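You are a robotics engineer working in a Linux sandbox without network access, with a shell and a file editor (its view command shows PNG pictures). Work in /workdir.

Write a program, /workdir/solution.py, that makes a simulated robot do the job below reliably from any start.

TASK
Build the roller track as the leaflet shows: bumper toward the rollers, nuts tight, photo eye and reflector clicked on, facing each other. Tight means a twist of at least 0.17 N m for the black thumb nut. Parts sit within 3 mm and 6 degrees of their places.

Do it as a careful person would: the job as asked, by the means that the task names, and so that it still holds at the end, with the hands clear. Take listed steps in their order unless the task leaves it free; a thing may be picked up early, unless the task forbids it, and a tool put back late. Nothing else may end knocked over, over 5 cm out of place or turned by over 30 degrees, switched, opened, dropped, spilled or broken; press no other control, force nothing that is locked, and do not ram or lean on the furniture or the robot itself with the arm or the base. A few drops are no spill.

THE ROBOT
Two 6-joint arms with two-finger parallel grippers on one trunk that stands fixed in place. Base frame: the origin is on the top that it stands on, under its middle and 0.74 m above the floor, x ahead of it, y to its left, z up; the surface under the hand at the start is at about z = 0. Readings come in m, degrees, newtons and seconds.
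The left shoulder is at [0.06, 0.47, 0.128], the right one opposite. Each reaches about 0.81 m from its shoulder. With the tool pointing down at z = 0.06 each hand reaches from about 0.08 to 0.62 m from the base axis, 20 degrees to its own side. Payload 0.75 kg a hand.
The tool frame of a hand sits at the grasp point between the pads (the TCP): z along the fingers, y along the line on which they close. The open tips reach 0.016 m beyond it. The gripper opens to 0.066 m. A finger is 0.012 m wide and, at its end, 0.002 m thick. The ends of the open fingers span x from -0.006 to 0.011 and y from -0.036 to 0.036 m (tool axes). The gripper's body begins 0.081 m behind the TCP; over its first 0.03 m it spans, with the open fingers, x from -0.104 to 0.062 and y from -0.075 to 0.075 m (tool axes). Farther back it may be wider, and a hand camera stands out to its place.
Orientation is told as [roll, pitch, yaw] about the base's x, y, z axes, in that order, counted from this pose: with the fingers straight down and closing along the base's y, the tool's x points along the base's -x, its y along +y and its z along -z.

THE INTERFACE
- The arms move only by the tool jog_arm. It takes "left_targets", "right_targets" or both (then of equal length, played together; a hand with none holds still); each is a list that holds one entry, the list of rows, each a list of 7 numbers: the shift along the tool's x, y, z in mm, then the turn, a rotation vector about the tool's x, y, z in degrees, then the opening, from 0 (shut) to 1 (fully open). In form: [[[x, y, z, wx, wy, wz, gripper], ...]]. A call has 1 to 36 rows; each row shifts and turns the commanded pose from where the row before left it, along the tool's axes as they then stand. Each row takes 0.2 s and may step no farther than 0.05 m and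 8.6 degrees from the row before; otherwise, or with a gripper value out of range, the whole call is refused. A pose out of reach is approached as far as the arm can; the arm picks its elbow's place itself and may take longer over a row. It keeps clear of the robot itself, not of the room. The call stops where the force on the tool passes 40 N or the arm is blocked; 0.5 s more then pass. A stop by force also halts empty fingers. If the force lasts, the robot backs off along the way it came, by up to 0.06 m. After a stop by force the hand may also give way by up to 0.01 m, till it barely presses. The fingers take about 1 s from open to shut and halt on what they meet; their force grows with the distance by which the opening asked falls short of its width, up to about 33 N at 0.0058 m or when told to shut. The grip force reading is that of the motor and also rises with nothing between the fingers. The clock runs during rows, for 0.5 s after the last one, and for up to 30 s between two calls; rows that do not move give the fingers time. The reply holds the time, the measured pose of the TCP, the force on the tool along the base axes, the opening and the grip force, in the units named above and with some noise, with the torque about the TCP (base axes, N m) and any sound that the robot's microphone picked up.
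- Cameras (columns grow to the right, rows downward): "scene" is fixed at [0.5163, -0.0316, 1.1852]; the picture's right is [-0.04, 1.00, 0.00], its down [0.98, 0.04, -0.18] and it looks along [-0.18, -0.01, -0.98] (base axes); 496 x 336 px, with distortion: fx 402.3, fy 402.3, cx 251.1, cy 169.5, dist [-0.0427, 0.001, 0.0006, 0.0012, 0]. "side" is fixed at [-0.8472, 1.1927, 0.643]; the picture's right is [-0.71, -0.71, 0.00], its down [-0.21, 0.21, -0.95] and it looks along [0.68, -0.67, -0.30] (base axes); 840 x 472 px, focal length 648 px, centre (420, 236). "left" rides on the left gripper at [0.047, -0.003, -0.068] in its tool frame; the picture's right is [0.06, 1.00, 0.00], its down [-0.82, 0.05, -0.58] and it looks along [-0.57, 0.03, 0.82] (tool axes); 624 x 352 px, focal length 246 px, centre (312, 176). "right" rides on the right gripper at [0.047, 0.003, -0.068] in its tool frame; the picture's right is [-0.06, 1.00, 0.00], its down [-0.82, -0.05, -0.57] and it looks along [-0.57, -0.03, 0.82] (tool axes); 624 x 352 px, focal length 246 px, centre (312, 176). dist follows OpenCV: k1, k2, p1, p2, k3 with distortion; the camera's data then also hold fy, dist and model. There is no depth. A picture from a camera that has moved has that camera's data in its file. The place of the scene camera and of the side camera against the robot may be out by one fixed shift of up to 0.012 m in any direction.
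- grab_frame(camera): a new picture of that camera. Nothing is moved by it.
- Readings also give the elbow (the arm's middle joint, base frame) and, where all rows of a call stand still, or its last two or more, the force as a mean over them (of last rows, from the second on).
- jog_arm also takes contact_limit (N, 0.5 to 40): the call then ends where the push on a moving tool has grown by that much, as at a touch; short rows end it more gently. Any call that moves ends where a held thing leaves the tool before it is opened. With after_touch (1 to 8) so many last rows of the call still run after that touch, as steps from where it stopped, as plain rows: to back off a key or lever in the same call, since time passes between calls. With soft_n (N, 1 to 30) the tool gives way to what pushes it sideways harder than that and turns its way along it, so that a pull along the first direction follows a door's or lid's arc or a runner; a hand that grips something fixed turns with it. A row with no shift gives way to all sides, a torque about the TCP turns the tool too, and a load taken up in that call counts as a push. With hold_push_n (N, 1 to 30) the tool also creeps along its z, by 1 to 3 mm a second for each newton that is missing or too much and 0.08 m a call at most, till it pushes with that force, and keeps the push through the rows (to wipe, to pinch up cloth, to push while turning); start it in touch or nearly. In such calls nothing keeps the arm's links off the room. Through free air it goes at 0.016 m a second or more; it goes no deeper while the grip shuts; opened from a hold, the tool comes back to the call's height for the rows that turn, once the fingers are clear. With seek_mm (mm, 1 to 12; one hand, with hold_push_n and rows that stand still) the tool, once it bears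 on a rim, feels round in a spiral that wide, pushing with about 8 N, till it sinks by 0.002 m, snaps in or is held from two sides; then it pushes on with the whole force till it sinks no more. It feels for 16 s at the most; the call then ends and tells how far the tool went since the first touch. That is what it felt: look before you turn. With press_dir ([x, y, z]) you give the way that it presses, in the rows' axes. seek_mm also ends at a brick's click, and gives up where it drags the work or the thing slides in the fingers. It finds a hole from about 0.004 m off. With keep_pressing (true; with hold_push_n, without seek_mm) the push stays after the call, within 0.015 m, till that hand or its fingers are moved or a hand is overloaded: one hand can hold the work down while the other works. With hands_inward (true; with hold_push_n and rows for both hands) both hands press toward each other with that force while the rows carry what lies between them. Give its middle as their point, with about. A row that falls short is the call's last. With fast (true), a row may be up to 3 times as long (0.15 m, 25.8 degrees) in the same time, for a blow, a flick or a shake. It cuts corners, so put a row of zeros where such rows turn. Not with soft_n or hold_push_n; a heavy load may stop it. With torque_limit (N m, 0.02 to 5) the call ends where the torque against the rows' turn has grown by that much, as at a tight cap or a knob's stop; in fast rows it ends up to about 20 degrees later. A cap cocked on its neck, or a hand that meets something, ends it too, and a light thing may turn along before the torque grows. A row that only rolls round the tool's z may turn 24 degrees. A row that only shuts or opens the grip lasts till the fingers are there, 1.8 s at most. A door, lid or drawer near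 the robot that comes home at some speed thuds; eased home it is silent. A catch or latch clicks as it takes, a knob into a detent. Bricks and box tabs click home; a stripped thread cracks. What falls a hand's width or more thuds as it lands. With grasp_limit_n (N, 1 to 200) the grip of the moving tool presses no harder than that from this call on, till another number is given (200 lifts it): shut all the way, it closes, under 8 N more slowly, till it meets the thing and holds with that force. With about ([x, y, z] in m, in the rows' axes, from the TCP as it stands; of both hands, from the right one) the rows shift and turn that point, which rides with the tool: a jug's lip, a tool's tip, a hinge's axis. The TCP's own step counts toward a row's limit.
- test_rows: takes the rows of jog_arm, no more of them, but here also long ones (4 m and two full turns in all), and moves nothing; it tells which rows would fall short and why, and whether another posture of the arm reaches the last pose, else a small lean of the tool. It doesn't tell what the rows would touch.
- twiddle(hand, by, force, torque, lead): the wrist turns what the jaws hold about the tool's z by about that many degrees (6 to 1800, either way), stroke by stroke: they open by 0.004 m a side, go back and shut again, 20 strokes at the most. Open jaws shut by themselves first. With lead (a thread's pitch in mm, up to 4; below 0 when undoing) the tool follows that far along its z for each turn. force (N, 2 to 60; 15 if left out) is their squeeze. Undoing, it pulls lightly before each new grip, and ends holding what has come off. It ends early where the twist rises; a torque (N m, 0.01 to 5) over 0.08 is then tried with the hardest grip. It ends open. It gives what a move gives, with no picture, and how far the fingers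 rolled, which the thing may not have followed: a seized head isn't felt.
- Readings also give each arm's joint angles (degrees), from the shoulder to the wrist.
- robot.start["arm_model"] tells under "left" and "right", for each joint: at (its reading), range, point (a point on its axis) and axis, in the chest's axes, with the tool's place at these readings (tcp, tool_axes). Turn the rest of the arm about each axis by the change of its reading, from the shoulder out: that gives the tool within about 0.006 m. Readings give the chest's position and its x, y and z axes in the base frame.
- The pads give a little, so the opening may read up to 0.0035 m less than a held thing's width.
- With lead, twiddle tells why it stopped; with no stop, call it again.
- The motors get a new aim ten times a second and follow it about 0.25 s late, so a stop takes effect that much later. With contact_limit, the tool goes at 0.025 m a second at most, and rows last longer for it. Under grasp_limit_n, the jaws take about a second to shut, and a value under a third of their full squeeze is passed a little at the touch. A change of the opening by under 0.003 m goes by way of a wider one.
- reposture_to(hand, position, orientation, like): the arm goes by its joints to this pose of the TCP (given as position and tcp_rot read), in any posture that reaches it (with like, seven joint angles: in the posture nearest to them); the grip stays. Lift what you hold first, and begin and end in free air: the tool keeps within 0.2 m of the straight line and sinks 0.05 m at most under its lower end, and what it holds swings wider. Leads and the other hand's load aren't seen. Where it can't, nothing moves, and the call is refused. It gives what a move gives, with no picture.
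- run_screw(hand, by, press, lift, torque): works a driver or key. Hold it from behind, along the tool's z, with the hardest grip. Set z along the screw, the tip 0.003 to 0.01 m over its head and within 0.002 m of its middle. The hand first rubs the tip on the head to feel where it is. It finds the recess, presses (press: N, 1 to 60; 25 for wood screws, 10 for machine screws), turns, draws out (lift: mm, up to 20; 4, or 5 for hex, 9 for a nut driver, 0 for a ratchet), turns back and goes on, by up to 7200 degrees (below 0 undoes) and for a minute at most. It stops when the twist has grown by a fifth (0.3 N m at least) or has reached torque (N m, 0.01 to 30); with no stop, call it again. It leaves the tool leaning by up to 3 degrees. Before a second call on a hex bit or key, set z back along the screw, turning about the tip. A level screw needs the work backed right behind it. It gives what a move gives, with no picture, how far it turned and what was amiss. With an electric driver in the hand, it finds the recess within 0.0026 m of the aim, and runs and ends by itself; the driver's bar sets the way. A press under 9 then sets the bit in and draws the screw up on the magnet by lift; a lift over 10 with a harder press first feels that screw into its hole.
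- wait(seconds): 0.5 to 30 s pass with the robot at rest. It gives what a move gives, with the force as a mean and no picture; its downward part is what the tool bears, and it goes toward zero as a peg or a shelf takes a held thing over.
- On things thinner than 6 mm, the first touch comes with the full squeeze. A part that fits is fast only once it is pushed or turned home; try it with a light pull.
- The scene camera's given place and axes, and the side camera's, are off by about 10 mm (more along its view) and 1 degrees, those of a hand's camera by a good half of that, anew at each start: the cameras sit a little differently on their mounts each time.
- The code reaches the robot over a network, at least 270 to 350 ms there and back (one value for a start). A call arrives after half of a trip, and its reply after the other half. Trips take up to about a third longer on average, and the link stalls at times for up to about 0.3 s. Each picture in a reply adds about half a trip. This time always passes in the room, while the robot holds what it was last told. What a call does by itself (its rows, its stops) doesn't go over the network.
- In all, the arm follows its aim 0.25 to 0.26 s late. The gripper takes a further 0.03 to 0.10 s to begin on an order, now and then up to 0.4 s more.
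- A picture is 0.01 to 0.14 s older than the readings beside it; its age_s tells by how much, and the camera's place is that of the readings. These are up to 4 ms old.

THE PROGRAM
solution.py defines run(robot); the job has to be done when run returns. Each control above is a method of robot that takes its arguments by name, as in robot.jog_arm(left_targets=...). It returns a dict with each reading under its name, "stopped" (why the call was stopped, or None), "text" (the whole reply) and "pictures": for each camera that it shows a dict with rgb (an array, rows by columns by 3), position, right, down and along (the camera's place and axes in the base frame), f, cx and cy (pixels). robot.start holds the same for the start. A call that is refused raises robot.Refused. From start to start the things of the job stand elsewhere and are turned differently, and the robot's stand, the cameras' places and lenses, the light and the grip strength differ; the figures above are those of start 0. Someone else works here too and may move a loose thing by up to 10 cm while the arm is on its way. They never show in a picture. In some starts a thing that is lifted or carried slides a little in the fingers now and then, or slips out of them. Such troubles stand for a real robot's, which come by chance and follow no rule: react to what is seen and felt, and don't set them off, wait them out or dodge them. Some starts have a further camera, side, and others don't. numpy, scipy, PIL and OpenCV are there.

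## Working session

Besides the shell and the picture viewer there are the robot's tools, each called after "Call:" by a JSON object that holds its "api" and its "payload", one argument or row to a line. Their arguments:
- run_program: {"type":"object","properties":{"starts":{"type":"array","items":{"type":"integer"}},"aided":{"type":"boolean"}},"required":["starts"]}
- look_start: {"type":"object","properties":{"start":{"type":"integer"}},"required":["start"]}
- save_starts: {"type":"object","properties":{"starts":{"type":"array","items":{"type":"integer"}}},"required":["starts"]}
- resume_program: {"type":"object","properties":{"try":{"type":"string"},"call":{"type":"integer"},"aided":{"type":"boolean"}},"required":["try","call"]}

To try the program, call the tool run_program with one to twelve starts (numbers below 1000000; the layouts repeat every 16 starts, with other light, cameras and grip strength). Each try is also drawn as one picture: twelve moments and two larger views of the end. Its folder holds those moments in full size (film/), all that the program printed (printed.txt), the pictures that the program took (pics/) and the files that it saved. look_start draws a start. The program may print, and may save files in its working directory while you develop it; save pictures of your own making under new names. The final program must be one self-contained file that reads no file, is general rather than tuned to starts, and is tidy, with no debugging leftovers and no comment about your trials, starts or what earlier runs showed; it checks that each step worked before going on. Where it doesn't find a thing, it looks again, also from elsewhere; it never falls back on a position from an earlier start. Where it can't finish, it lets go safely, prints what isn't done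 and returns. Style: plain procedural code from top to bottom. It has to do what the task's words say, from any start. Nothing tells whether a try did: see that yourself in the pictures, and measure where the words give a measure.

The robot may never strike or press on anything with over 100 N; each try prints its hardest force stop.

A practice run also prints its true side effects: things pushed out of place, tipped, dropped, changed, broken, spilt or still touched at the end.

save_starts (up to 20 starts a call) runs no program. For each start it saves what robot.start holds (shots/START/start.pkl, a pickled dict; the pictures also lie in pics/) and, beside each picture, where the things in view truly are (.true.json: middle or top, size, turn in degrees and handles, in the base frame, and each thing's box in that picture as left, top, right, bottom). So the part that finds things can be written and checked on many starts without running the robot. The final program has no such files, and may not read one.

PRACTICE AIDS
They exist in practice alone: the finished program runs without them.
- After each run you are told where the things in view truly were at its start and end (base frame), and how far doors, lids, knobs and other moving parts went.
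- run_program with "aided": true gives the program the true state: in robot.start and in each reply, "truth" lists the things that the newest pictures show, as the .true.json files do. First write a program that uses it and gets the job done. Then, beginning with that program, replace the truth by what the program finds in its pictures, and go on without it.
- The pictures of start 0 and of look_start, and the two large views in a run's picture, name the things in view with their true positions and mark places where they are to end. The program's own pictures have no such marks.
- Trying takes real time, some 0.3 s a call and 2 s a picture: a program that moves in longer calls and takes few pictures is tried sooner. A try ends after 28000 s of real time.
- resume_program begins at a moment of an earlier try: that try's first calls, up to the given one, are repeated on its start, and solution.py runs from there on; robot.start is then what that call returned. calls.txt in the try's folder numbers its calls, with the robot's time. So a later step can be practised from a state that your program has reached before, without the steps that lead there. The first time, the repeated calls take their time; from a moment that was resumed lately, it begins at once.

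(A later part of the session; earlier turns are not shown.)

```bash
cd /workdir && cat src/e_plan.py src/f_move.py
```

```text
# ---------------------------------------------------------------- the parts, and how to hold them

def grips(points, closings, approach, turns, depth, width, fee=0.0, end=0):
    """Tool poses in a part's frame, each with the width held and a cost. The fingertips reach depth beyond the point.

    It costs more if one of the part's ends, at x = +-end, is out of the camera's view.
    """
    out = []
    for point in points:
        for closing in closings:
            for turn in turns:
                along = carry(spin(closing, turn), approach(closing))
                T = frame(np.cross(closing, along), along, point) @ pose((-3.2, 0, depth - 16))
                blind = carry(inv(T), np.outer((-end, end), X))[:, 0].max() > 40
                out.append((T, width, fee + 0.6 * (min(abs(turn), 90) / 45) ** 2 + (point[0] / 60) ** 2 + 1.5 * (end > 0 and blind)))
    return out


def kind(shape, count, handles, twins, entry, span, faint=0.36):
    """Twins are the turns that leave a part as it was. It starts to go in, at x = +-span, when it is entry above its place.

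    A picture shows the part if more than the share faint of its outline is found.
    """
    points = cloud(shape)
    poses, widths, fees = (np.array(column) for column in zip(*handles))
    return dict(shape=shape, count=count, cloud=points, middle=(points.min(0) + points.max(0)) / 2, twins=np.array(twins),
                grips=poses, widths=widths, fees=fees, entry=entry, keys=np.outer((-span, span), X), small=span == 0, faint=faint)


def bar_grips(height, depth, thickness):
    stations, leans = (0, -35, 35, -70, 70), np.arange(-45, 46, 7.5)
    return (grips([(x, 0, height) for x in stations], (Y, -Y), lambda closing: -Z, leans, depth, 14)
            + grips([(x, 0, thickness - height) for x in stations], (Y, -Y), lambda closing: Z, leans, depth, 14)
            + grips([(x, 0, thickness / 2) for x in stations], (Z, -Z), lambda closing: Y, leans, 2.5, thickness)
            + grips([(x, 0, thickness / 2) for x in stations], (Z, -Z), lambda closing: -Y, leans, 2.5, thickness))


def head_grips(across, along):
    leans = range(-180, 180, 10)
    return (grips([(0, 0, 21)], (Y, -Y), lambda closing: -Z, leans, 4, across)
            + grips([(0, 0, 21)], (X, -X), lambda closing: -Z, leans, 4, along, 0.5))


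ROUND = range(0, 360, 15)
HALF_TURN = [np.eye(4), spin(Z, 180)]
ROLLER_GRIPS = grips([(x, 0, 0) for x in (0, -20, 20, -28, 28)], [carry(spin(X, a), Y) for a in ROUND],
                     lambda closing: np.cross(X, closing), range(-45, 46, 15), 4.5, 20, end=55)
STOP_GRIPS = (grips([(x, 3, 41) for x in (0, -18, 18, -32, 32)], (Y, -Y), lambda closing: -Z, np.arange(-45, 46, 7.5), 6, 12)
              + grips([(x, 0, 26) for x in (0, -25, 25, -50, 50)], (Z, -Z), lambda closing: -Y, range(-30, 31, 15), 1.5, 52)
              + grips([(x, 0, 26) for x in (0, -25, 25, -50, 50)], (Z, -Z), lambda closing: Y, range(-30, 31, 15), 1.5, 52))
ROLLER_TWINS = [flip @ spin(X, a) for flip in HALF_TURN for a in ROUND]
KINDS = {
    'strip': kind(STRIP, 2, bar_grips(11, 6, 20), HALF_TURN, 48, 105, 0.45),
    'steel roller': kind(ROLLER, 6, ROLLER_GRIPS, ROLLER_TWINS, 11, 65, 0.14),
    'orange roller': kind(ROLLER, 2, ROLLER_GRIPS, ROLLER_TWINS, 11, 65, 0.22),
    'end stop': kind(STOP, 1, STOP_GRIPS, [np.eye(4)], 33, 68),
    'rail': kind(RAIL, 2, bar_grips(8, 4.5, 12), HALF_TURN, 28, 105),
    'nut': kind(NUT, 4, grips([(0, 0, 8.5)], [carry(spin(Z, a), Y) for a in ROUND], lambda closing: -Z, range(-180, 180, 10), 4.5, 23.2),
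                [spin(Z, a) for a in ROUND], 16, 0),
    'photo eye': kind(EYE, 1, head_grips(25.4, 25), [np.eye(4)], 9, 0),
    'reflector': kind(REFLECTOR, 1, head_grips(29.2, 17), [np.eye(4)], 9, 0)}
CLICKING = ('photo eye', 'reflector')
BED_CLOUD = cloud(BED)


def where(thing):
    """The pose of a thing, which is kept in the frame of what bears it: a hand, the bed or the table."""
    base = tool(thing['on']) if thing['on'] in HANDS else world['bed'] if thing['on'] == 'bed' else np.eye(4)
    return base @ thing['pose']


def hand_over(thing, bearer):
    T = where(thing)
    thing.update(on=bearer, pose=np.eye(4))
    thing['pose'] = inv(where(thing)) @ T


def solids_of(thing):
    return moved(dict(KINDS[thing['kind']]['shape'], edges=[], tubes=[]), where(thing))['solids']


def middle(thing):
    return carry(where(thing), KINDS[thing['kind']]['middle'])


def fixtures():
    """Points on what stands tall: the leaflet, the wall behind it, the camera's pole and the feet of the arms."""
    rod = moved(cylinder(0, 0, 24, 0, 450), pose(90 * Z, -15 * Y))
    feet = [cylinder(x, y, radius, 0, top) for x, y, _ in SHOULDER.values() for radius, top in ((105, 15), (65, 130))]
    wall = moved(join(LEAFLET, block((172, 173), (-750, 750), (0, 480)), block((20, 170), (-150, 150), (0, 20))), world['leaflet'])
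    return np.vstack([cloud(join(rod, cylinder(0, 0, 50, 0, 50), cylinder(0, 0, 38, 50, 105), *feet), 8), cloud(wall, 12)])


def obstacles(but=None):
    things = [carry(where(t), KINDS[t['kind']]['cloud']) for t in world['things'] if t is not but and t['on'] not in HANDS]
    return np.vstack([world['fixtures'], carry(world['bed'], BED_CLOUD), *things])


@functools.cache
def gripper(width, opening):
    """The solids of a hand whose fingers move between the width and the opening."""
    swept = zip(fingers(width)['solids'], fingers(opening)['solids'])
    return join(BODY, *(solid(np.vstack([a[0], b[0]])) for a, b in swept))['solids']


def clearance(T, solids, points, floor=0.0):
    """How far the solids, at T, stay from the points and from the floor, up to 20 mm."""
    least, local = 20.0, carry(inv(T), points)
    for corners, planes in solids:
        near = local[(local[:, 2] > corners[:, 2].min() - 20) & (local[:, 2] < corners[:, 2].max() + 20)]
        near = near[((near > corners.min(0) - 20) & (near < corners.max(0) + 20)).all(1)]
        least = min(least, 2 * (carry(T, corners)[:, 2].min() - floor), (near @ planes[:, :3].T + planes[:, 3]).max(1).min(initial=20))
    return least


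def crowding(T, width, points, floor):
    """The cost of standing at T with the fingers around something this wide, and the best opening for it."""
    points = points[norm(points - carry(T, -70 * Z)) < 210]
    best = (-np.inf, width)
    for gap in (8, 5, 3.5, 2):
        if gap > best[0]:
            best = max(best, (min(gap, clearance(T, gripper(width, width + 2 * gap), points, floor)), width + 2 * gap))
    return (np.inf if best[0] < -3 else (max(0, 6 - best[0]) / 3) ** 2), best[1]


def effort(hand, T, rise):
    """The cost of working at T and this far above it, for one pose or many. It counts a steep view as best."""
    slant = np.degrees(np.arccos(-T[..., 2, :3] @ MOUNT[hand][:3, 2]))
    lean = np.degrees(np.arccos(np.clip(-T[..., 2, 2], -1, 1)))
    cost = np.maximum(strain(hand, T), strain(hand, shifted(T, rise * Z))) * 2 + (np.maximum(0, slant - 50) / 15) ** 2
    return np.where(lean > 56, np.inf, cost + 0.3 * (lean / 45) ** 2)


def plan_place(hand, thing, grip, width, goal, points, bound=np.inf):
    """The best of the twin poses at a goal for a thing in this grip: its cost, the thing's pose and the opening."""
    twins = goal @ KINDS[thing['kind']]['twins']
    costs, best = effort(hand, twins @ grip, KINDS[thing['kind']]['entry'] + 10), (bound, None, None)
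    for k in np.argsort(costs)[:12]:
        if costs[k] < best[0]:
            cost, opening = crowding(twins[k] @ grip, width, points, 0)
            best = min(best, (costs[k] + cost, twins[k], opening), key=lambda way: way[0])
    return best


def takings(thing, hand):
    """The cost of each grip on a thing as it lies, without regard to what is around it. A held thing has only the one."""
    its = KINDS[thing['kind']]
    if thing['on'] in HANDS:
        return np.where((np.arange(len(its['fees'])) == thing['k']) & (hand == thing['on']), 0, np.inf)
    return its['fees'] + effort(hand, where(thing) @ its['grips'], 45)


def puttings(thing, hand, goal):
    its = KINDS[thing['kind']]
    return effort(hand, (goal @ its['twins'])[:, None] @ its['grips'], its['entry'] + 10).min(0)


def hold(thing, hand, k, points):
    """One grip on a thing, with what it costs to get the fingers there."""
    its, T = KINDS[thing['kind']], where(thing)
    cost, opening = crowding(T @ its['grips'][k], its['widths'][k], points, carry(T, its['cloud'])[:, 2].min())
    cost += max(0, 8 - clearance(T @ its['grips'][k] @ pose(-35 * Z), BODY['solids'], world['fixtures'])) / 2
    return dict(cost=cost, thing=thing, hand=hand, k=k, grip=its['grips'][k], width=its['widths'][k], opening=opening)


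def plan_move(thing, goal, bound=25.0):
    """The best hand and grip for taking a thing straight to a goal, or None."""
    points, ways, best = obstacles(thing), [], None
    for hand in HANDS:
        taking = takings(thing, hand)
        ways += [(cost, taking[k], hand, k) for k, cost in enumerate(taking + puttings(thing, hand, goal))]
    for least, taking, hand, k in sorted(ways)[:150]:
        if least < bound - 0.05:
            way = hold(thing, hand, k, points)
            if least + way['cost'] < bound:
                putting, end, _ = plan_place(hand, thing, way['grip'], way['width'], goal, points, bound - taking - way['cost'])
                if end is not None:
                    bound = taking + way['cost'] + putting
                    best = dict(way, cost=bound)
    return best


@functools.cache
def gripper_cloud(width):
    return cloud(dict(solids=gripper(width, width + 20)), 7)


def plan_meeting(its, left, right):
    """The cost, and a part's pose in the air, for holding it in these two grips at once."""
    a, b = its['grips'][[left, right]]
    room = clearance(inv(a) @ b, gripper(its['widths'][right], its['widths'][right] + 20), gripper_cloud(its['widths'][left]), -np.inf)
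    between = frame(carry(a, -100 * Z) - carry(b, -100 * Z), -a[:3, 2] - b[:3, 2], (a[:3, 3] + b[:3, 3]) / 2)
    spots = np.array([pose((290, 0, 170), yaw * Z) for yaw in (90, 60, 120, 30, 150)]) @ inv(between)
    costs = 2 * strain('left', spots @ a) + 2 * strain('right', spots @ b) + 0.1 * np.arange(5)
    return (np.inf if room < 10 else costs.min() + (20 - room) / 5), spots[costs.argmin()]


def plan_handover(thing, goal, bound=25.0):
    """The best way to a goal with a change of hands in the air, or None."""
    its, points, best = KINDS[thing['kind']], obstacles(thing), None
    tips, bodies = its['grips'][:, :3, 3], (its['grips'] @ [0, 0, -100, 1])[:, :3]
    apart = (norm(tips[:, None] - tips) > 30) & (norm(bodies[:, None] - bodies) > 135) & (its['grips'][:, :3, 2] @ its['grips'][:, :3, 2].T > -0.5)
    for giver, taker in (HANDS, HANDS[::-1]):
        taking, putting = takings(thing, giver), its['fees'] + puttings(thing, taker, goal)
        first = functools.cache(lambda k: hold(thing, giver, k, points))
        last = functools.cache(lambda k: plan_place(taker, thing, its['grips'][k], its['widths'][k], goal, points)[0] + its['fees'][k])
        least = np.where(apart, taking[:, None] + putting, np.inf)
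        for a, b in zip(*np.unravel_index(np.argsort(least, None)[:2000], least.shape)):
            if least[a, b] < bound and taking[a] + first(a)['cost'] + last(b) < bound:
                cost, spot = plan_meeting(its, *((a, b) if giver == 'left' else (b, a)))
                cost += taking[a] + first(a)['cost'] + last(b)
                if cost < bound:
                    bound, best = cost, dict(first(a), cost=cost, meeting=spot, then=dict(hold(thing, taker, b, points), opening=its['widths'][b] + 20))
    return best


def free_spots(thing):
    """Poses on the bare table, with room around them, in which a thing can rest."""
    its, points = KINDS[thing['kind']], obstacles(thing)
    room = 2 * cv2.distanceTransform((world['bare'] & ~covered(points[points[:, 2] < 150])).astype(np.uint8), cv2.DIST_L2, 3)
    grid = np.dstack([*np.mgrid[100:500:30, -420:421:30], np.zeros((14, 29))]).reshape(-1, 3)
    grid = grid[np.argsort(np.maximum(*(norm(grid - SHOULDER[hand]) for hand in HANDS)))]
    spots = []
    for rest in (spin(Z, a) @ face for a in range(0, 360, 30) for face in FACES + [spin(Y, -90)] * its['small']):
        T = rest @ pose(-its['middle'])
        T = shifted(T, -carry(T, its['cloud'])[:, 2].min() * Z)
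        rooms = room[cells(grid[:, None] + carry(T, its['cloud'][::7]))].min(1)
        spots += [shifted(T, point) for point in grid[rooms > 25][:12]]
    return spots


def plan_relay(thing, goal, bound=25.0):
    """The best way to a goal for a thing that is put down on the way and taken anew, or None."""
    its, ranked, best = KINDS[thing['kind']], [], None
    taking = np.array([takings(thing, hand) for hand in HANDS])
    putting = np.array([its['fees'] + puttings(thing, hand, goal) for hand in HANDS])
    for spot in free_spots(thing):
        there = np.array([effort(hand, spot @ its['grips'], 45) for hand in HANDS])
        fee = 1 + 3 * (spot[2, 2] < 0.9)
        ranked.append((fee + (taking + there).min() + (there + putting).min(), fee, spot))
    for least, fee, spot in sorted(ranked, key=lambda way: way[0])[:25]:
        first = least < bound - 0.3 and plan_move(thing, spot, bound - fee)
        last = first and plan_move(dict(thing, on='table', pose=spot), goal, bound - fee - first['cost'])
        if last:
            bound = fee + first['cost'] + last['cost']
            best = dict(first, cost=bound, spot=spot)
    return best


def plan(things, goal):
    """The best way of getting one of the things to a goal: straight, from hand to hand, or by way of the table."""
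    best = dict(cost=25.0)
    for planner, fee in ((plan_move, 0), (plan_handover, 2), (plan_relay, 3)):
        for thing in things:
            if best['cost'] > 2 * fee and not (planner is plan_handover and KINDS[thing['kind']]['small']):
                way = planner(thing, goal, best['cost'] - fee)
                best = dict(way, cost=way['cost'] + fee) if way else best
    if 'thing' not in best:
        raise Setback(f"no grip suits the {things[0]['kind']}")
    return best


def places():
    """What the leaflet puts where, step by step, in the bed's frame."""
    return [[('strip', pose((0, y, 18.1))) for y in (-65, 65)],
            [('orange roller' if k > 5 else 'steel roller', pose((35 * (k - 3.5), 0, 30.1), 90 * Z)) for k in range(8)],
            [('end stop', pose((161.9, 0, 9.4), 90 * Z))],
            [('rail', pose((0, y, 38.1))) for y in (-65, 65)],
            [('nut', pose((x, y, 50.1))) for x in (-105, 105) for y in (-65, 65)],
            [('photo eye', pose((42, -97, 36.7), 90 * Z)), ('reflector', pose((42, 97, 36.7), -90 * Z))]]


# ---------------------------------------------------------------- getting about and looking

def route(hand, a, b, bow):
    """Poses from a to b. The tool turns as the joints would turn it, and its way is bowed aside by the given vector."""
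    first, last = joints_for(hand, a), joints_for(hand, b)
    nearest = min(250, *(norm((T[:3, 3] - SHOULDER[hand])[:2]) for T in (a, b)))
    path = []
    for share in np.linspace(0, 1, int(max(norm(b[:3, 3] - a[:3, 3]) / 33, np.abs(last - first).max() / 6.3)) + 2)[1:-1]:
        T = links(hand, first + share * (last - first))[-1]
        T[:3, 3] = a[:3, 3] + share * (b[:3, 3] - a[:3, 3]) + np.sin(np.pi * share) ** 0.7 * np.array(bow)
        out = (T[:3, 3] - SHOULDER[hand]) * [1, 1, 0]
        path.append(within_reach(hand, shifted(T, unit(out) * max(0, nearest - norm(out)))))
    return [a] + path + [b]


def travel(hand, goal, grip=None, height=130):
    """Goes up, across and down to a pose, around whatever stands tall."""
    a, b = (within_reach(hand, shifted(T, max(0, height - T[2, 3]) * Z)) for T in (tool(hand), goal))
    solids, load = gripper(0, 66), held(hand)
    if load:
        points = KINDS[load['kind']]['cloud']
        solids = solids + moved(block(*zip(points.min(0), points.max(0))), load['pose'])['solids']
    best = (-np.inf, None)
    for bow in ((0, 0, 0), (0, 0, 50), (-50, 0, 30), (50, 0, 30), (-110, 0, 70), (110, 0, 70), (-50, 0, 170)):
        path = route(hand, a, b, bow)
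        rooms = [clearance(T, solids, world['fixtures'], 70) for T in path]
        best = max(best, (min(rooms) - norm(bow) / 100, path), key=lambda way: way[0])
        if min(rooms) >= min(rooms[0], rooms[-1]) - 2:
            break
    return follow(hand, best[1] + [goal], grip)


def park(hand):
    """Takes a hand out of the way of the other one and of the scene camera."""
    T = pose((250, SHOULDER[hand][1], 270), 180 * Y)
    if norm(tool(hand)[:3, 3] - T[:3, 3]) > 30:
        travel(hand, T)


def other(hand):
    return HANDS[hand == 'left']


def part_of_frame(thing):
    return thing['on'] == 'bed' and thing['kind'] in ('strip', 'rail')


def built():
    """The bed with the strips and rails that it already bears."""
    return join(BED, *(moved(KINDS[t['kind']]['shape'], t['pose']) for t in world['things'] if part_of_frame(t)))


def blocking(pic, things, bed=True):
    """The solids that may hide something in a picture."""
    shapes = [(KINDS[t['kind']]['shape'], where(t)) for t in things] + [(BED, world['bed'])] * bed
    if 'hand' in pic:
        hand = other(pic['hand'])
        shapes.append((join(BODY, fingers(arms[hand]['opening'])), tool(hand)))
    return [item for shape, T in shapes for item in moved(dict(shape, edges=[], tubes=[]), T)['solids']]


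def observe(thing, pic, mm, degrees):
    """Matches a thing to a picture, and keeps its pose if it shows."""
    its, T = KINDS[thing['kind']], where(thing)
    start, spread = T, loose(T, its['middle'], mm, degrees)
    if thing['kind'] == 'steel roller' and thing['on'] not in HANDS:
        start, spread = on_shine(pic, T, spread)
    fit = hunt(pic, its['shape'], start, spread, blocking(pic, [t for t in world['things'] if t is not thing]))
    if fit['match'] > its['faint']:
        thing['pose'] = thing['pose'] @ inv(T) @ fit['pose']
    return fit['match'] > its['faint']


def observe_held(thing, pic):
    """Matches a thing in the fingers. It may have slid along the pads, which is looked into if it suits worse than before."""
    its, T, best = KINDS[thing['kind']], where(thing), dict(merit=-9)
    others = blocking(pic, [t for t in world['things'] if t is not thing])
    for mm, degrees in (((1.5, 0.6, 1.5), (1, 2, 0.8)), ((7, 0.6, 5), (1.5, 7, 1))):
        spread = loose(thing['pose'], carry(inv(thing['pose']), 10 * Z), np.array(mm), np.array(degrees))
        fit = hunt(pic, its['shape'], T, spread, others)
        best = fit if fit['merit'] > best['merit'] + 0.03 else best
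        if best['match'] > 0.88 * thing['match']:
            break
    if best['match'] > its['faint']:
        thing.update(pose=thing['pose'] @ inv(T) @ best['pose'], match=max(best['match'], 0.5))
    return best['match'] > its['faint']
```

```bash
cd /workdir && cat src/g_find.py
```

```text
# ---------------------------------------------------------------- finding things

CELLS = np.dstack([*np.mgrid[-100:760:2, -650:650:2], np.full((430, 650), 18)]).astype(np.float32)
ANY = (-9, 9)
COLOURS = dict(table=((-0.4, -0.1), (0.11, 0.35), (-0.6, 0.5)), white=((-0.15, 0.2), (-0.2, 0.12), (0.15, 9)), steel=((-0.2, 0.2), (-0.2, 0.15), (-0.4, 9)),
               teal=((-9, -0.12), (-9, 0.1), (-0.5, 9)), orange=((0.35, 9), (-9, -0.3), ANY), yellow=((-0.1, 0.4), (-9, -0.35), ANY),
               red=((0.3, 9), (-0.3, 9), ANY), blue=(ANY, (0.33, 9), ANY), black=((-0.2, 0.2), (-0.2, 0.16), (-9, -0.05)))
FACES = [spin(X, a) for a in (0, 90, 180, 270)]
BOXES = [spin(Z, a) @ face for a in range(0, 360, 30) for face in FACES + [spin(Y, 90), spin(Y, -90)]]
# Of each part: its colours, and then what it may look like from above: colour (None for dark), length, width, ways to rest.
LOOKS = {
    'rail': (['teal'], ('teal', 285, 14, FACES[:2])),
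    'strip': (['steel'], ('white', 285, 16, FACES)),
    'end stop': (['yellow', 'black'], ('yellow', 136, 14, HALF_TURN), ('yellow', 136, 50, [a @ b for a in HALF_TURN for b in FACES[1::2]])),
    'orange roller': (['orange'], ('orange', 108, 20, FACES[:1])),
    'steel roller': (['steel'], ('white', 112, 14, FACES[:1])),
    'photo eye': (['blue', 'red'], ('blue', 24, 24, BOXES)),
    'nut': (['black'], (None, 6, 6, FACES[::2]), (None, 22, 22, FACES[::2] + [spin(Z, a) @ spin(X, tilt) for a in range(0, 360, 30) for tilt in (45, 90)])),
    'reflector': (['black', 'red'], ('red', 20, 20, BOXES), (None, 26, 26, BOXES))}


def on_plane(pic, pixels, height):
    """Where the rays through these pixels meet a level plane."""
    rays = np.c_[(pixels - pic['centre']) / pic['f'], np.ones(len(pixels))] @ pic['pose'][:3, :3].T
    eye = pic['pose'][:3, 3]
    return eye + rays * (height - eye[2]) / np.minimum(rays[:, 2:], -0.05)


def patches(pic, value, levels, height):
    """The patches in which a value passes each level, as seen on a level plane: pose (x along the patch), length and width."""
    for level in levels:
        for contour in cv2.findContours((value > level).astype(np.uint8), cv2.RETR_LIST, cv2.CHAIN_APPROX_SIMPLE)[0]:
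            if cv2.contourArea(contour, True) < -4:
                (x, y), (a, b), turn = cv2.minAreaRect(on_plane(pic, contour[:, 0], height)[:, :2].astype(np.float32))
                if -80 < x < 720 and abs(y) < 680:
                    yield pose((x, y, height), (turn + 90 * (b > a)) * Z), max(a, b), min(a, b)


def level(T):
    return pose(T[:3, 3] * [1, 1, 0], heading(T[:3, 0]) * Z)


def on_table(pic, T):
    """A pose from a far camera, slid along the line of sight until it stands on the table."""
    sight = T[:3, 3] - pic['pose'][:3, 3]
    return level(shifted(T, -sight * T[2, 3] / sight[2]))


def spot_bed(pic):
    """Poses of the bed that suit a picture, best first. Its two long sides are bright."""
    bright = cv2.GaussianBlur(pic['rgb'][..., 1].astype(np.float32), (0, 0), 0.7)
    lines = np.array([[(x, y, 18) for x in range(-135, 136, 10)] for y in (-65, 65, -40, 40, -88, 88)])
    guesses = []
    for T, length, width in patches(pic, bright, np.percentile(bright, 99.7) * np.array([0.55, 0.7, 0.85]), 18):
        if 100 < length < 380 and width < 60:
            for x in np.arange(-10, 11) * 10:
                for y in (-65, 65):
                    guess = T @ pose((x, y, -18))
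                    shades = sample(bright, project(pic, carry(inv(pic['pose']) @ guess, lines))).mean(1)
                    guesses.append((shades[:2].min() + shades[:2].mean() - 2 * shades[2:].max(), guess))
    chosen = []
    for _, guess in sorted(guesses, key=lambda pair: -pair[0]):
        if len(chosen) < 3 and all(norm(guess[:3, 3] - T[:3, 3]) > 35 for T in chosen):
            chosen.append(guess)
    fits = [hunt(pic, built(), T @ flip, np.diag([12, 5, 10, 1, 1, 2])) for T in chosen for flip in HALF_TURN]
    return sorted(fits, key=lambda fit: -fit['match'])


def spot_leaflet(pic):
    fits = [hunt(pic, LEAFLET, pose((x, y, 0)), np.diag([20, 30, 5, 1, 1, 2])) for x in (440, 480, 520, 560, 600) for y in (-45, 45)]
    return max(fits, key=lambda fit: fit['match'])


def look_at(hand, target, distance, aside=0, slant=7):
    """A picture of a place, facing it from about this many degrees aside of the shoulder, or None if there is no room."""
    sight = carry(MOUNT[hand], distance * unit([0, -0.1, 1]))
    facing = heading(target - SHOULDER[hand]) + aside
    turns, pitches = np.mgrid[-160:161:20, -25:36:15].reshape(2, -1)
    poses = np.array([pose(target, (facing + turn) * Z) @ pose(turn=(180 + pitch) * Y) @ pose(-sight) for turn, pitch in zip(turns, pitches)])
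    points = obstacles()
    costs = strain(hand, poses) + ((pitches - 35 + slant) / 30) ** 2 + (turns / 70) ** 2
    for k in np.argsort(costs):
        if costs[k] < 9 and clearance(poses[k], gripper(0, 66), points) >= 20:
            park(other(hand))
            travel(hand, poses[k], None if held(hand) else 66)
            return look(hand)
    return None


def scene():
    return prepare(world['robot'].grab_frame(camera='scene')['pictures']['scene'])


def find_bed(hand):
    """Finds the bed in the scene picture, and then exactly in a hand's picture. Gives how far the two differ."""
    for each in HANDS:
        park(each)
    far = scene()
    for rough in (on_table(far, fit['pose'])[:3, 3] for fit in spot_bed(far)[:3]):
        for aside in (0, 60, -60):
            pic = look_at(hand, rough, 270, aside)
            for fit in spot_bed(pic)[:1] if pic else ():
                world['bed'] = level(fit['pose'])
                world['doubt'][30:, 30:] += np.diag([15, 15, 4]) ** 2
                if fit['match'] > 0.4 and sight_bed(pic) > 0.4:
                    return world['bed'][:3, 3] - rough
    raise Setback('the bed is not to be seen')


def calibrate():
    """Learns the cameras' mounts, the places of the leaflet and the bed, and how the arms' readings err."""
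    pictures = world['robot'].start['pictures']
    far = prepare(pictures['scene'])
    world['leaflet'] = on_table(far, spot_leaflet(far)['pose'])
    world['fixtures'] = fixtures()
    for hand in HANDS:
        if find_mount(hand, prepare(pictures[hand])) < 0.7:
            park(hand)
            find_mount(hand, look(hand))
    shift = find_bed('right')
    for hand, side in (('right', -1), ('left', 1)):
        pics = (look_at(hand, world['bed'][:3, 3] + (x, 40 * side, 0), 230, aside * side) for x, aside in ((0, 10), (50, -60), (-40, 80)))
        if sum(sight_bed(pic) > 0.4 for pic in pics if pic) < 2:
            raise Setback(f'the {hand} camera does not make out the bed')
    world['leaflet'] = shifted(world['leaflet'], shift)
    world['fixtures'] = fixtures()


def survey(aside):
    """Pictures of the whole table."""
    spots = [(290, 110), (110, 80), (50, 270), (170, 210), (230, 330), (270, 540), (400, 370), (510, 540), (570, 340), (440, 160)]
    pics = []
    for hand, side in (('left', 1), ('right', -1)):
        for x, y in spots:
            pic = look_at(hand, np.array([x, y * side, 0]), 290, aside * side)
            if pic:
                if abs(y) < 150:
                    sight_bed(pic)
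                pics.append(pic)
    return pics


def tints(pic, points):
    """What shows at these points: redness, blueness and brightness, judged by the table's blue, and the way to the fingers or the rim."""
    if 'tints' not in pic:
        red, green, blue = np.log(cv2.GaussianBlur(pic['rgb'], (0, 0), 0.6).astype(np.float32) + 8).transpose(2, 0, 1)
        tint = np.dstack([red - green, blue - green, green])
        v, u = np.mgrid[:green.shape[0]:4, :green.shape[1]:4]
        rays = np.c_[(np.c_[u.ravel(), v.ravel()] - pic['centre']) / pic['f'], np.ones(u.size)]
        free = ~hidden(np.zeros(3), 300 * rays, pic['fingers'], 1.5).reshape(u.shape)
        table = tint[::4, ::4][free]
        table = table[(table[:, 1] - table[:, 0] > 0.25) & (table[:, 1] > 0.1)]
        table = np.median(table, axis=0) - [-0.24, 0.21, 0] if len(table) > 200 else [0, 0, 4.8]
        free = cv2.distanceTransform(np.pad(free, 1).astype(np.uint8), cv2.DIST_L2, 3)[1:-1, 1:-1]
        pic['tints'] = (500 * np.dstack([tint - table, cv2.resize(4 * free - 4, green.shape[::-1]).clip(max=50)])).astype(np.int16)
    seen = carry(inv(pic['pose']), points)
    return sample(pic['tints'], project(pic, seen)) * (seen[..., 2:] > 0) / 500


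def suits(colour, tint):
    """How well tints suit a colour, from 0 to 1. Each of the three has a range, with soft ends."""
    low, high = np.array(COLOURS[colour]).T
    return (np.minimum(tint[..., :3] - low, high - tint[..., :3]) / [0.15, 0.12, 0.3] + 0.5).clip(0, 1).min(-1)


def plan_view(pics):
    """The table's tints from above, each cell from the pictures that see it most steeply."""
    total, weights = 0, 1e-30
    for pic in pics:
        tint = tints(pic, CELLS)
        weight = (tint[..., 3:].clip(0, 12) / 12) ** 2 * unit(pic['pose'][:3, 3] - CELLS)[..., 2:] ** 40
        total, weights = total + tint[..., :3] * weight, weights + weight
    return (total / weights).astype(np.float32)


def cells(points):
    index = ((points[..., :2] - CELLS[0, 0, :2]) / 2).round().astype(int).clip(0, np.array(CELLS.shape[:2]) - 1)
    return index[..., 0], index[..., 1]


def covered(points):
    """The cells of the plan view that lie under these points, or nearly."""
    mask = np.zeros(CELLS.shape[:2], np.uint8)
    mask[cells(points)] = 1
    return cv2.dilate(mask, np.ones((5, 5))) > 0


def zones(length, width, turn, half):
    """Weights for the mean over an oblong in the plan view, and over a band along each of its ends and sides."""
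    along, across = np.tensordot(spin(Z, -turn)[:2, :2], 2 * np.mgrid[-half:half + 1, -half:half + 1], 1)
    outs = np.array([along - length / 2, -along - length / 2, across - width / 2, -across - width / 2])
    side = outs.argmax(0)
    out = outs.max(0) - 6 * (length > 50) * (side < 2)
    areas = np.array([(0.5 - outs.max(0) / 2).clip(0, 1), *((out > 1.5) & (out < 4 + width / 4) & (side == k) for k in range(4))])
    return areas / areas.sum((1, 2), keepdims=True)


def peaks(value, length, width, taken):
    """The oblongs of this size in which a value of the plan view stands out from all sides: by how much, and their poses."""
    half = int(length / 4) + 8
    best, turns, found = np.zeros_like(value), np.zeros_like(value), []
    for turn in np.linspace(0, 180, int(length / width * 3.3) if length > width else 1, endpoint=False):
        score = cv2.filter2D(value, -1, np.tensordot([1, -0.1, -0.1, -0.4, -0.4], zones(length, width, turn, half), 1)) * ~taken
        best, turns = np.maximum(best, score), np.where(score > best, turn, turns)
    padded = np.pad(value, half, 'edge')
    while len(found) < 60 and best.max() > 0.08:
        i, j = np.unravel_index(best.argmax(), best.shape)
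        means = (zones(length, width, turns[i, j], half) * padded[i:i + 2 * half + 1, j:j + 2 * half + 1]).sum((1, 2))
        T = pose(CELLS[i, j] * [1, 1, 0], turns[i, j] * Z)
        found.append((means[0] - (means[1:].max() + np.sort(means[1:])[-2]) / 2, T))
        corners = carry(T, np.array([(-1, -1, 0), (-1, 1, 0), (1, 1, 0), (1, -1, 0)]) * (length / 2 + 8, width / 2 + 8, 0))
        cv2.fillConvexPoly(best, ((corners - CELLS[0, 0])[:, 1::-1] / 2).round().astype(np.int32), 0)
    return sorted(found, key=lambda peak: -peak[0])


def best_views(pics, points):
    """The pictures that show these points, the clearest first."""
    sizes = [np.mean(tints(pic, points)[:, 3] > 2) / norm(points.mean(0) - pic['pose'][:3, 3]) ** 3 for pic in pics]
    return [pics[k] for k in np.argsort(sizes)[::-1] if sizes[k] > 0.2 * max(sizes)]


@functools.cache
def painted(name):
    """Points on a part for each of its colours. The second colour is that of its last solid."""
    solids = KINDS[name]['shape']['solids']
    clouds = [cloud(dict(solids=some), 2) for some in ([solids[:-1], solids[-1:]] if len(LOOKS[name][0]) > 1 else [solids])]
    return [points[np.random.default_rng(0).choice(len(points), 150)] for points in clouds]


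def colouring(name, T, pics):
    """How well the pictures bear out the colours of a part at T."""
    solids, votes = moved(dict(KINDS[name]['shape'], edges=[], tubes=[]), T)['solids'], []
    for colour, points in zip(LOOKS[name][0], painted(name)):
        points, agree = carry(T, points), []
        for pic in pics:
            tint = tints(pic, points)
            agree.extend(suits(colour, tint[(tint[:, 3] > 0) & ~hidden(pic['pose'][:3, 3], points, solids, -0.3)]))
        votes.append((np.sum(agree) + 3) / (len(agree) + 10))
    return np.mean(votes)


def on_shine(pic, T, spread):
    """Draws a steel roller's pose onto the bright line that runs down its middle, and narrows the spread to suit."""
    across = unit(np.cross(carry(inv(T), pic['pose'][:3, 3]), X))
    xs, ways = np.mgrid[-46:47:4, -12:12.1:0.5]
    tint = tints(pic, carry(T, xs[..., None] * X + ways[..., None] * across))
    shine = np.maximum(0, tint[..., 2] - tint[..., 2].max(1, keepdims=True) + 0.2) ** 2
    shown = (tint[..., 3].min(1) > 0) & (np.ptp(tint[..., 2], axis=1) > 0.3) & (shine[:, [0, -1]].max(1) == 0)
    if shown.sum() < 8:
        return T, spread
    halves = np.array_split(np.c_[xs[:, 0], (shine * ways).sum(1) / shine.sum(1)][shown], 2)
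    xs, ways = np.array([np.median(half, axis=0) for half in halves]).T
    J = np.array([np.r_[across, np.radians(np.cross(x * X, across))] for x in xs])
    told = J.T @ np.linalg.inv([[1.7, 1.5], [1.5, 1.7]])
    doubt = np.linalg.inv(np.linalg.inv(spread @ spread.T) + told @ J)
    return T @ step(doubt @ told @ ways), np.linalg.cholesky(doubt)


def examine(name, T, spread, pics, witnesses):
    """Fits a part to one picture after another. Gives the weight of the evidence, how well edges and colours suit, and the pose."""
    matches, counts = [], []
    for pic in pics if name == 'steel roller' else ():
        T, spread = on_shine(pic, T, spread)
    for pic in pics:
        fit = track(pic, KINDS[name]['shape'], T, spread, pic['blocking'], 2)
        matches.append(fit['match'])
        counts.append(fit['count'] + 0.1)
        if fit['match'] > 0.3:
            left = np.linalg.inv(np.linalg.inv(spread @ spread.T) + fit['told'])
            T, spread = fit['pose'], np.linalg.cholesky(left + np.diag([1, 1, 1, 0.4, 0.4, 0.4]) ** 2)
    score = np.average(matches, weights=counts) * (0.3 + 0.7 * colouring(name, T, witnesses))
    return score * np.sqrt(np.mean(counts)), score, T


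def over_bed(point):
    return (np.abs(carry(inv(world['bed']), point)[:2]) < (175, 80)).all()


def recognise(name, spot, rests, pics):
    """The most likely pose of a part that rests in one of these ways at a spot, and how likely it is."""
    its, guesses = KINDS[name], []
    on_bed = over_bed(spot[:3, 3])
    floor, doubt = (25, 15) if on_bed else (4, 4)
    pics = best_views(pics, carry(spot, its['cloud'][::11] - its['middle'] + (floor + 10) * Z))[:4]
    for rest in rests if pics else ():
        T = spot @ rest @ pose(-its['middle'])
        T = shifted(T, (floor - carry(T, its['cloud'])[:, 2].min()) * Z)
        spread = loose(T, its['middle'], np.array([5, 5, doubt]), np.array([5, 5, 12] if its['small'] else [2, 2, 2]) * (1 + on_bed))
        guesses.append(examine(name, T, spread, pics[:1], pics))
    guesses = [T for _, _, T in sorted(guesses, key=lambda guess: -guess[0])[:4]]
    fits = [examine(name, T, loose(T, its['middle'], np.array([2.5, 2.5, doubt]), 6 if its['small'] else 2), pics + pics[:1], pics) for T in guesses]
    return max(fits, key=lambda fit: fit[0], default=(0, 0, spot))[1:]


def missing(name):
    return KINDS[name]['count'] - sum(thing['kind'] == name for thing in world['things'])


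def overlaps(thing, others):
    """Whether a thing's middle lies within one of the others."""
    for each in others:
        its = KINDS[each['kind']]
        if (np.abs(carry(inv(where(each)), middle(thing)) - its['middle']) < np.ptp(its['cloud'], axis=0) / 2 + 3).all():
            return True
    return False


def take_stock(pics):
    """Adds the parts that the pictures show and that are not known yet, the long ones first."""
    plan = plan_view(pics)
    at_leaflet = carry(inv(world['leaflet']), CELLS)
    blue = cv2.erode((suits('table', plan) > 0.5).astype(np.uint8), np.ones((7, 7)))
    world['bare'] = world['bare'] | (blue > 0)
    barred = ((at_leaflet[..., 0] > -8) & (np.abs(at_leaflet[..., 1]) < 222)) | ((CELLS[..., 0] < 50) & (np.abs(CELLS[..., 1]) < 55))
    barred |= norm((np.abs(CELLS) - SHOULDER['left'])[..., :2]) < 100
    if blue.any():
        barred |= cv2.fillConvexPoly(np.ones_like(blue), cv2.convexHull(cv2.findNonZero(blue)), 0) > 0
    taken = barred | covered(carry(world['bed'], BED_CLOUD[(BED_CLOUD[:, 2] > 12) | (np.abs(BED_CLOUD[:, 1]) > 76)]))
    for name in filter(missing, LOOKS):
        lying, fits = [thing for thing in world['things'] if thing['on'] not in HANDS], []
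        for thing in lying:
            taken |= covered(carry(where(thing), KINDS[thing['kind']]['cloud']))
        for pic in pics:
            pic['blocking'] = [part for thing in lying for part in solids_of(thing)]
        for colour, length, width, rests in LOOKS[name][1:]:
            value = suits(colour, plan) if colour else -plan[..., 1:].sum(-1).clip(-1.2, 0.3)
            for contrast, spot in peaks(value.astype(np.float32), length, width, taken)[:missing(name) + (3 if colour else 8)]:
                if contrast > 0.05:
                    score, T = recognise(name, spot, rests, pics)
                    thing = dict(kind=name, on='table', pose=T)
                    misses = sum(kind == name and norm(middle(thing) - point) < 8 for kind, point in world['misses'])
                    fits.append(dict(thing, score=score * 0.7 ** misses * (1 if KINDS[name]['small'] else min(1, contrast / 0.4))))
        log('  stock', name, *(f"{t['score']:.2f}" for t in sorted(fits, key=lambda fit: -fit['score'])[:missing(name) + 2]))
        for thing in sorted(fits, key=lambda fit: -fit['score']):
            if missing(name) and thing['score'] > 0.85 * KINDS[name]['faint'] and not barred[cells(middle(thing))] and not overlaps(thing, world['things']):
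                world['things'].append(thing)


def nearest_hand(point):
    return min(HANDS, key=lambda hand: norm(point - SHOULDER[hand]))


def inspect(thing):
    """Looks closely at a small part from three sides, and works out anew how it lies."""
    spot = middle(thing)
    pics = list(filter(None, (look_at(nearest_hand(spot), spot, 160, aside, 40) for aside in (-115, 0, 115))))
    for pic in pics:
        pic['blocking'] = blocking(pic, [t for t in world['things'] if t is not thing])
    score, T = recognise(thing['kind'], pose(spot * [1, 1, 0]), LOOKS[thing['kind']][-1][-1], pics)
    log('INSPECT', score, unstep(inv(where(thing)) @ T), T[2, :3])
    if score < 0.7 * KINDS[thing['kind']]['faint']:
        lose(thing, 'is not where it was')
    thing.update(pose=T, inspected=True)


def loose_parts(name):
    return [thing for thing in world['things'] if thing['kind'] == name and thing['on'] == 'table']


def search_table(name):
    """Looks for parts that are not known: around where one went missing, and if none of this kind turns up, everywhere."""
    if world['lost'] is not None:
        spot = world['lost'] * [1, 1, 0]
        take_stock(list(filter(None, (look_at(nearest_hand(spot), spot, 290, aside) for aside in (0, 70, -70)))))
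        world['lost'] = None
    if not loose_parts(name):
        world['things'] = [thing for thing in world['things'] if thing['on'] != 'table']
        world['surveys'] += 1
        take_stock(survey((0, 70, -70, 35)[world['surveys'] % 4]))
```

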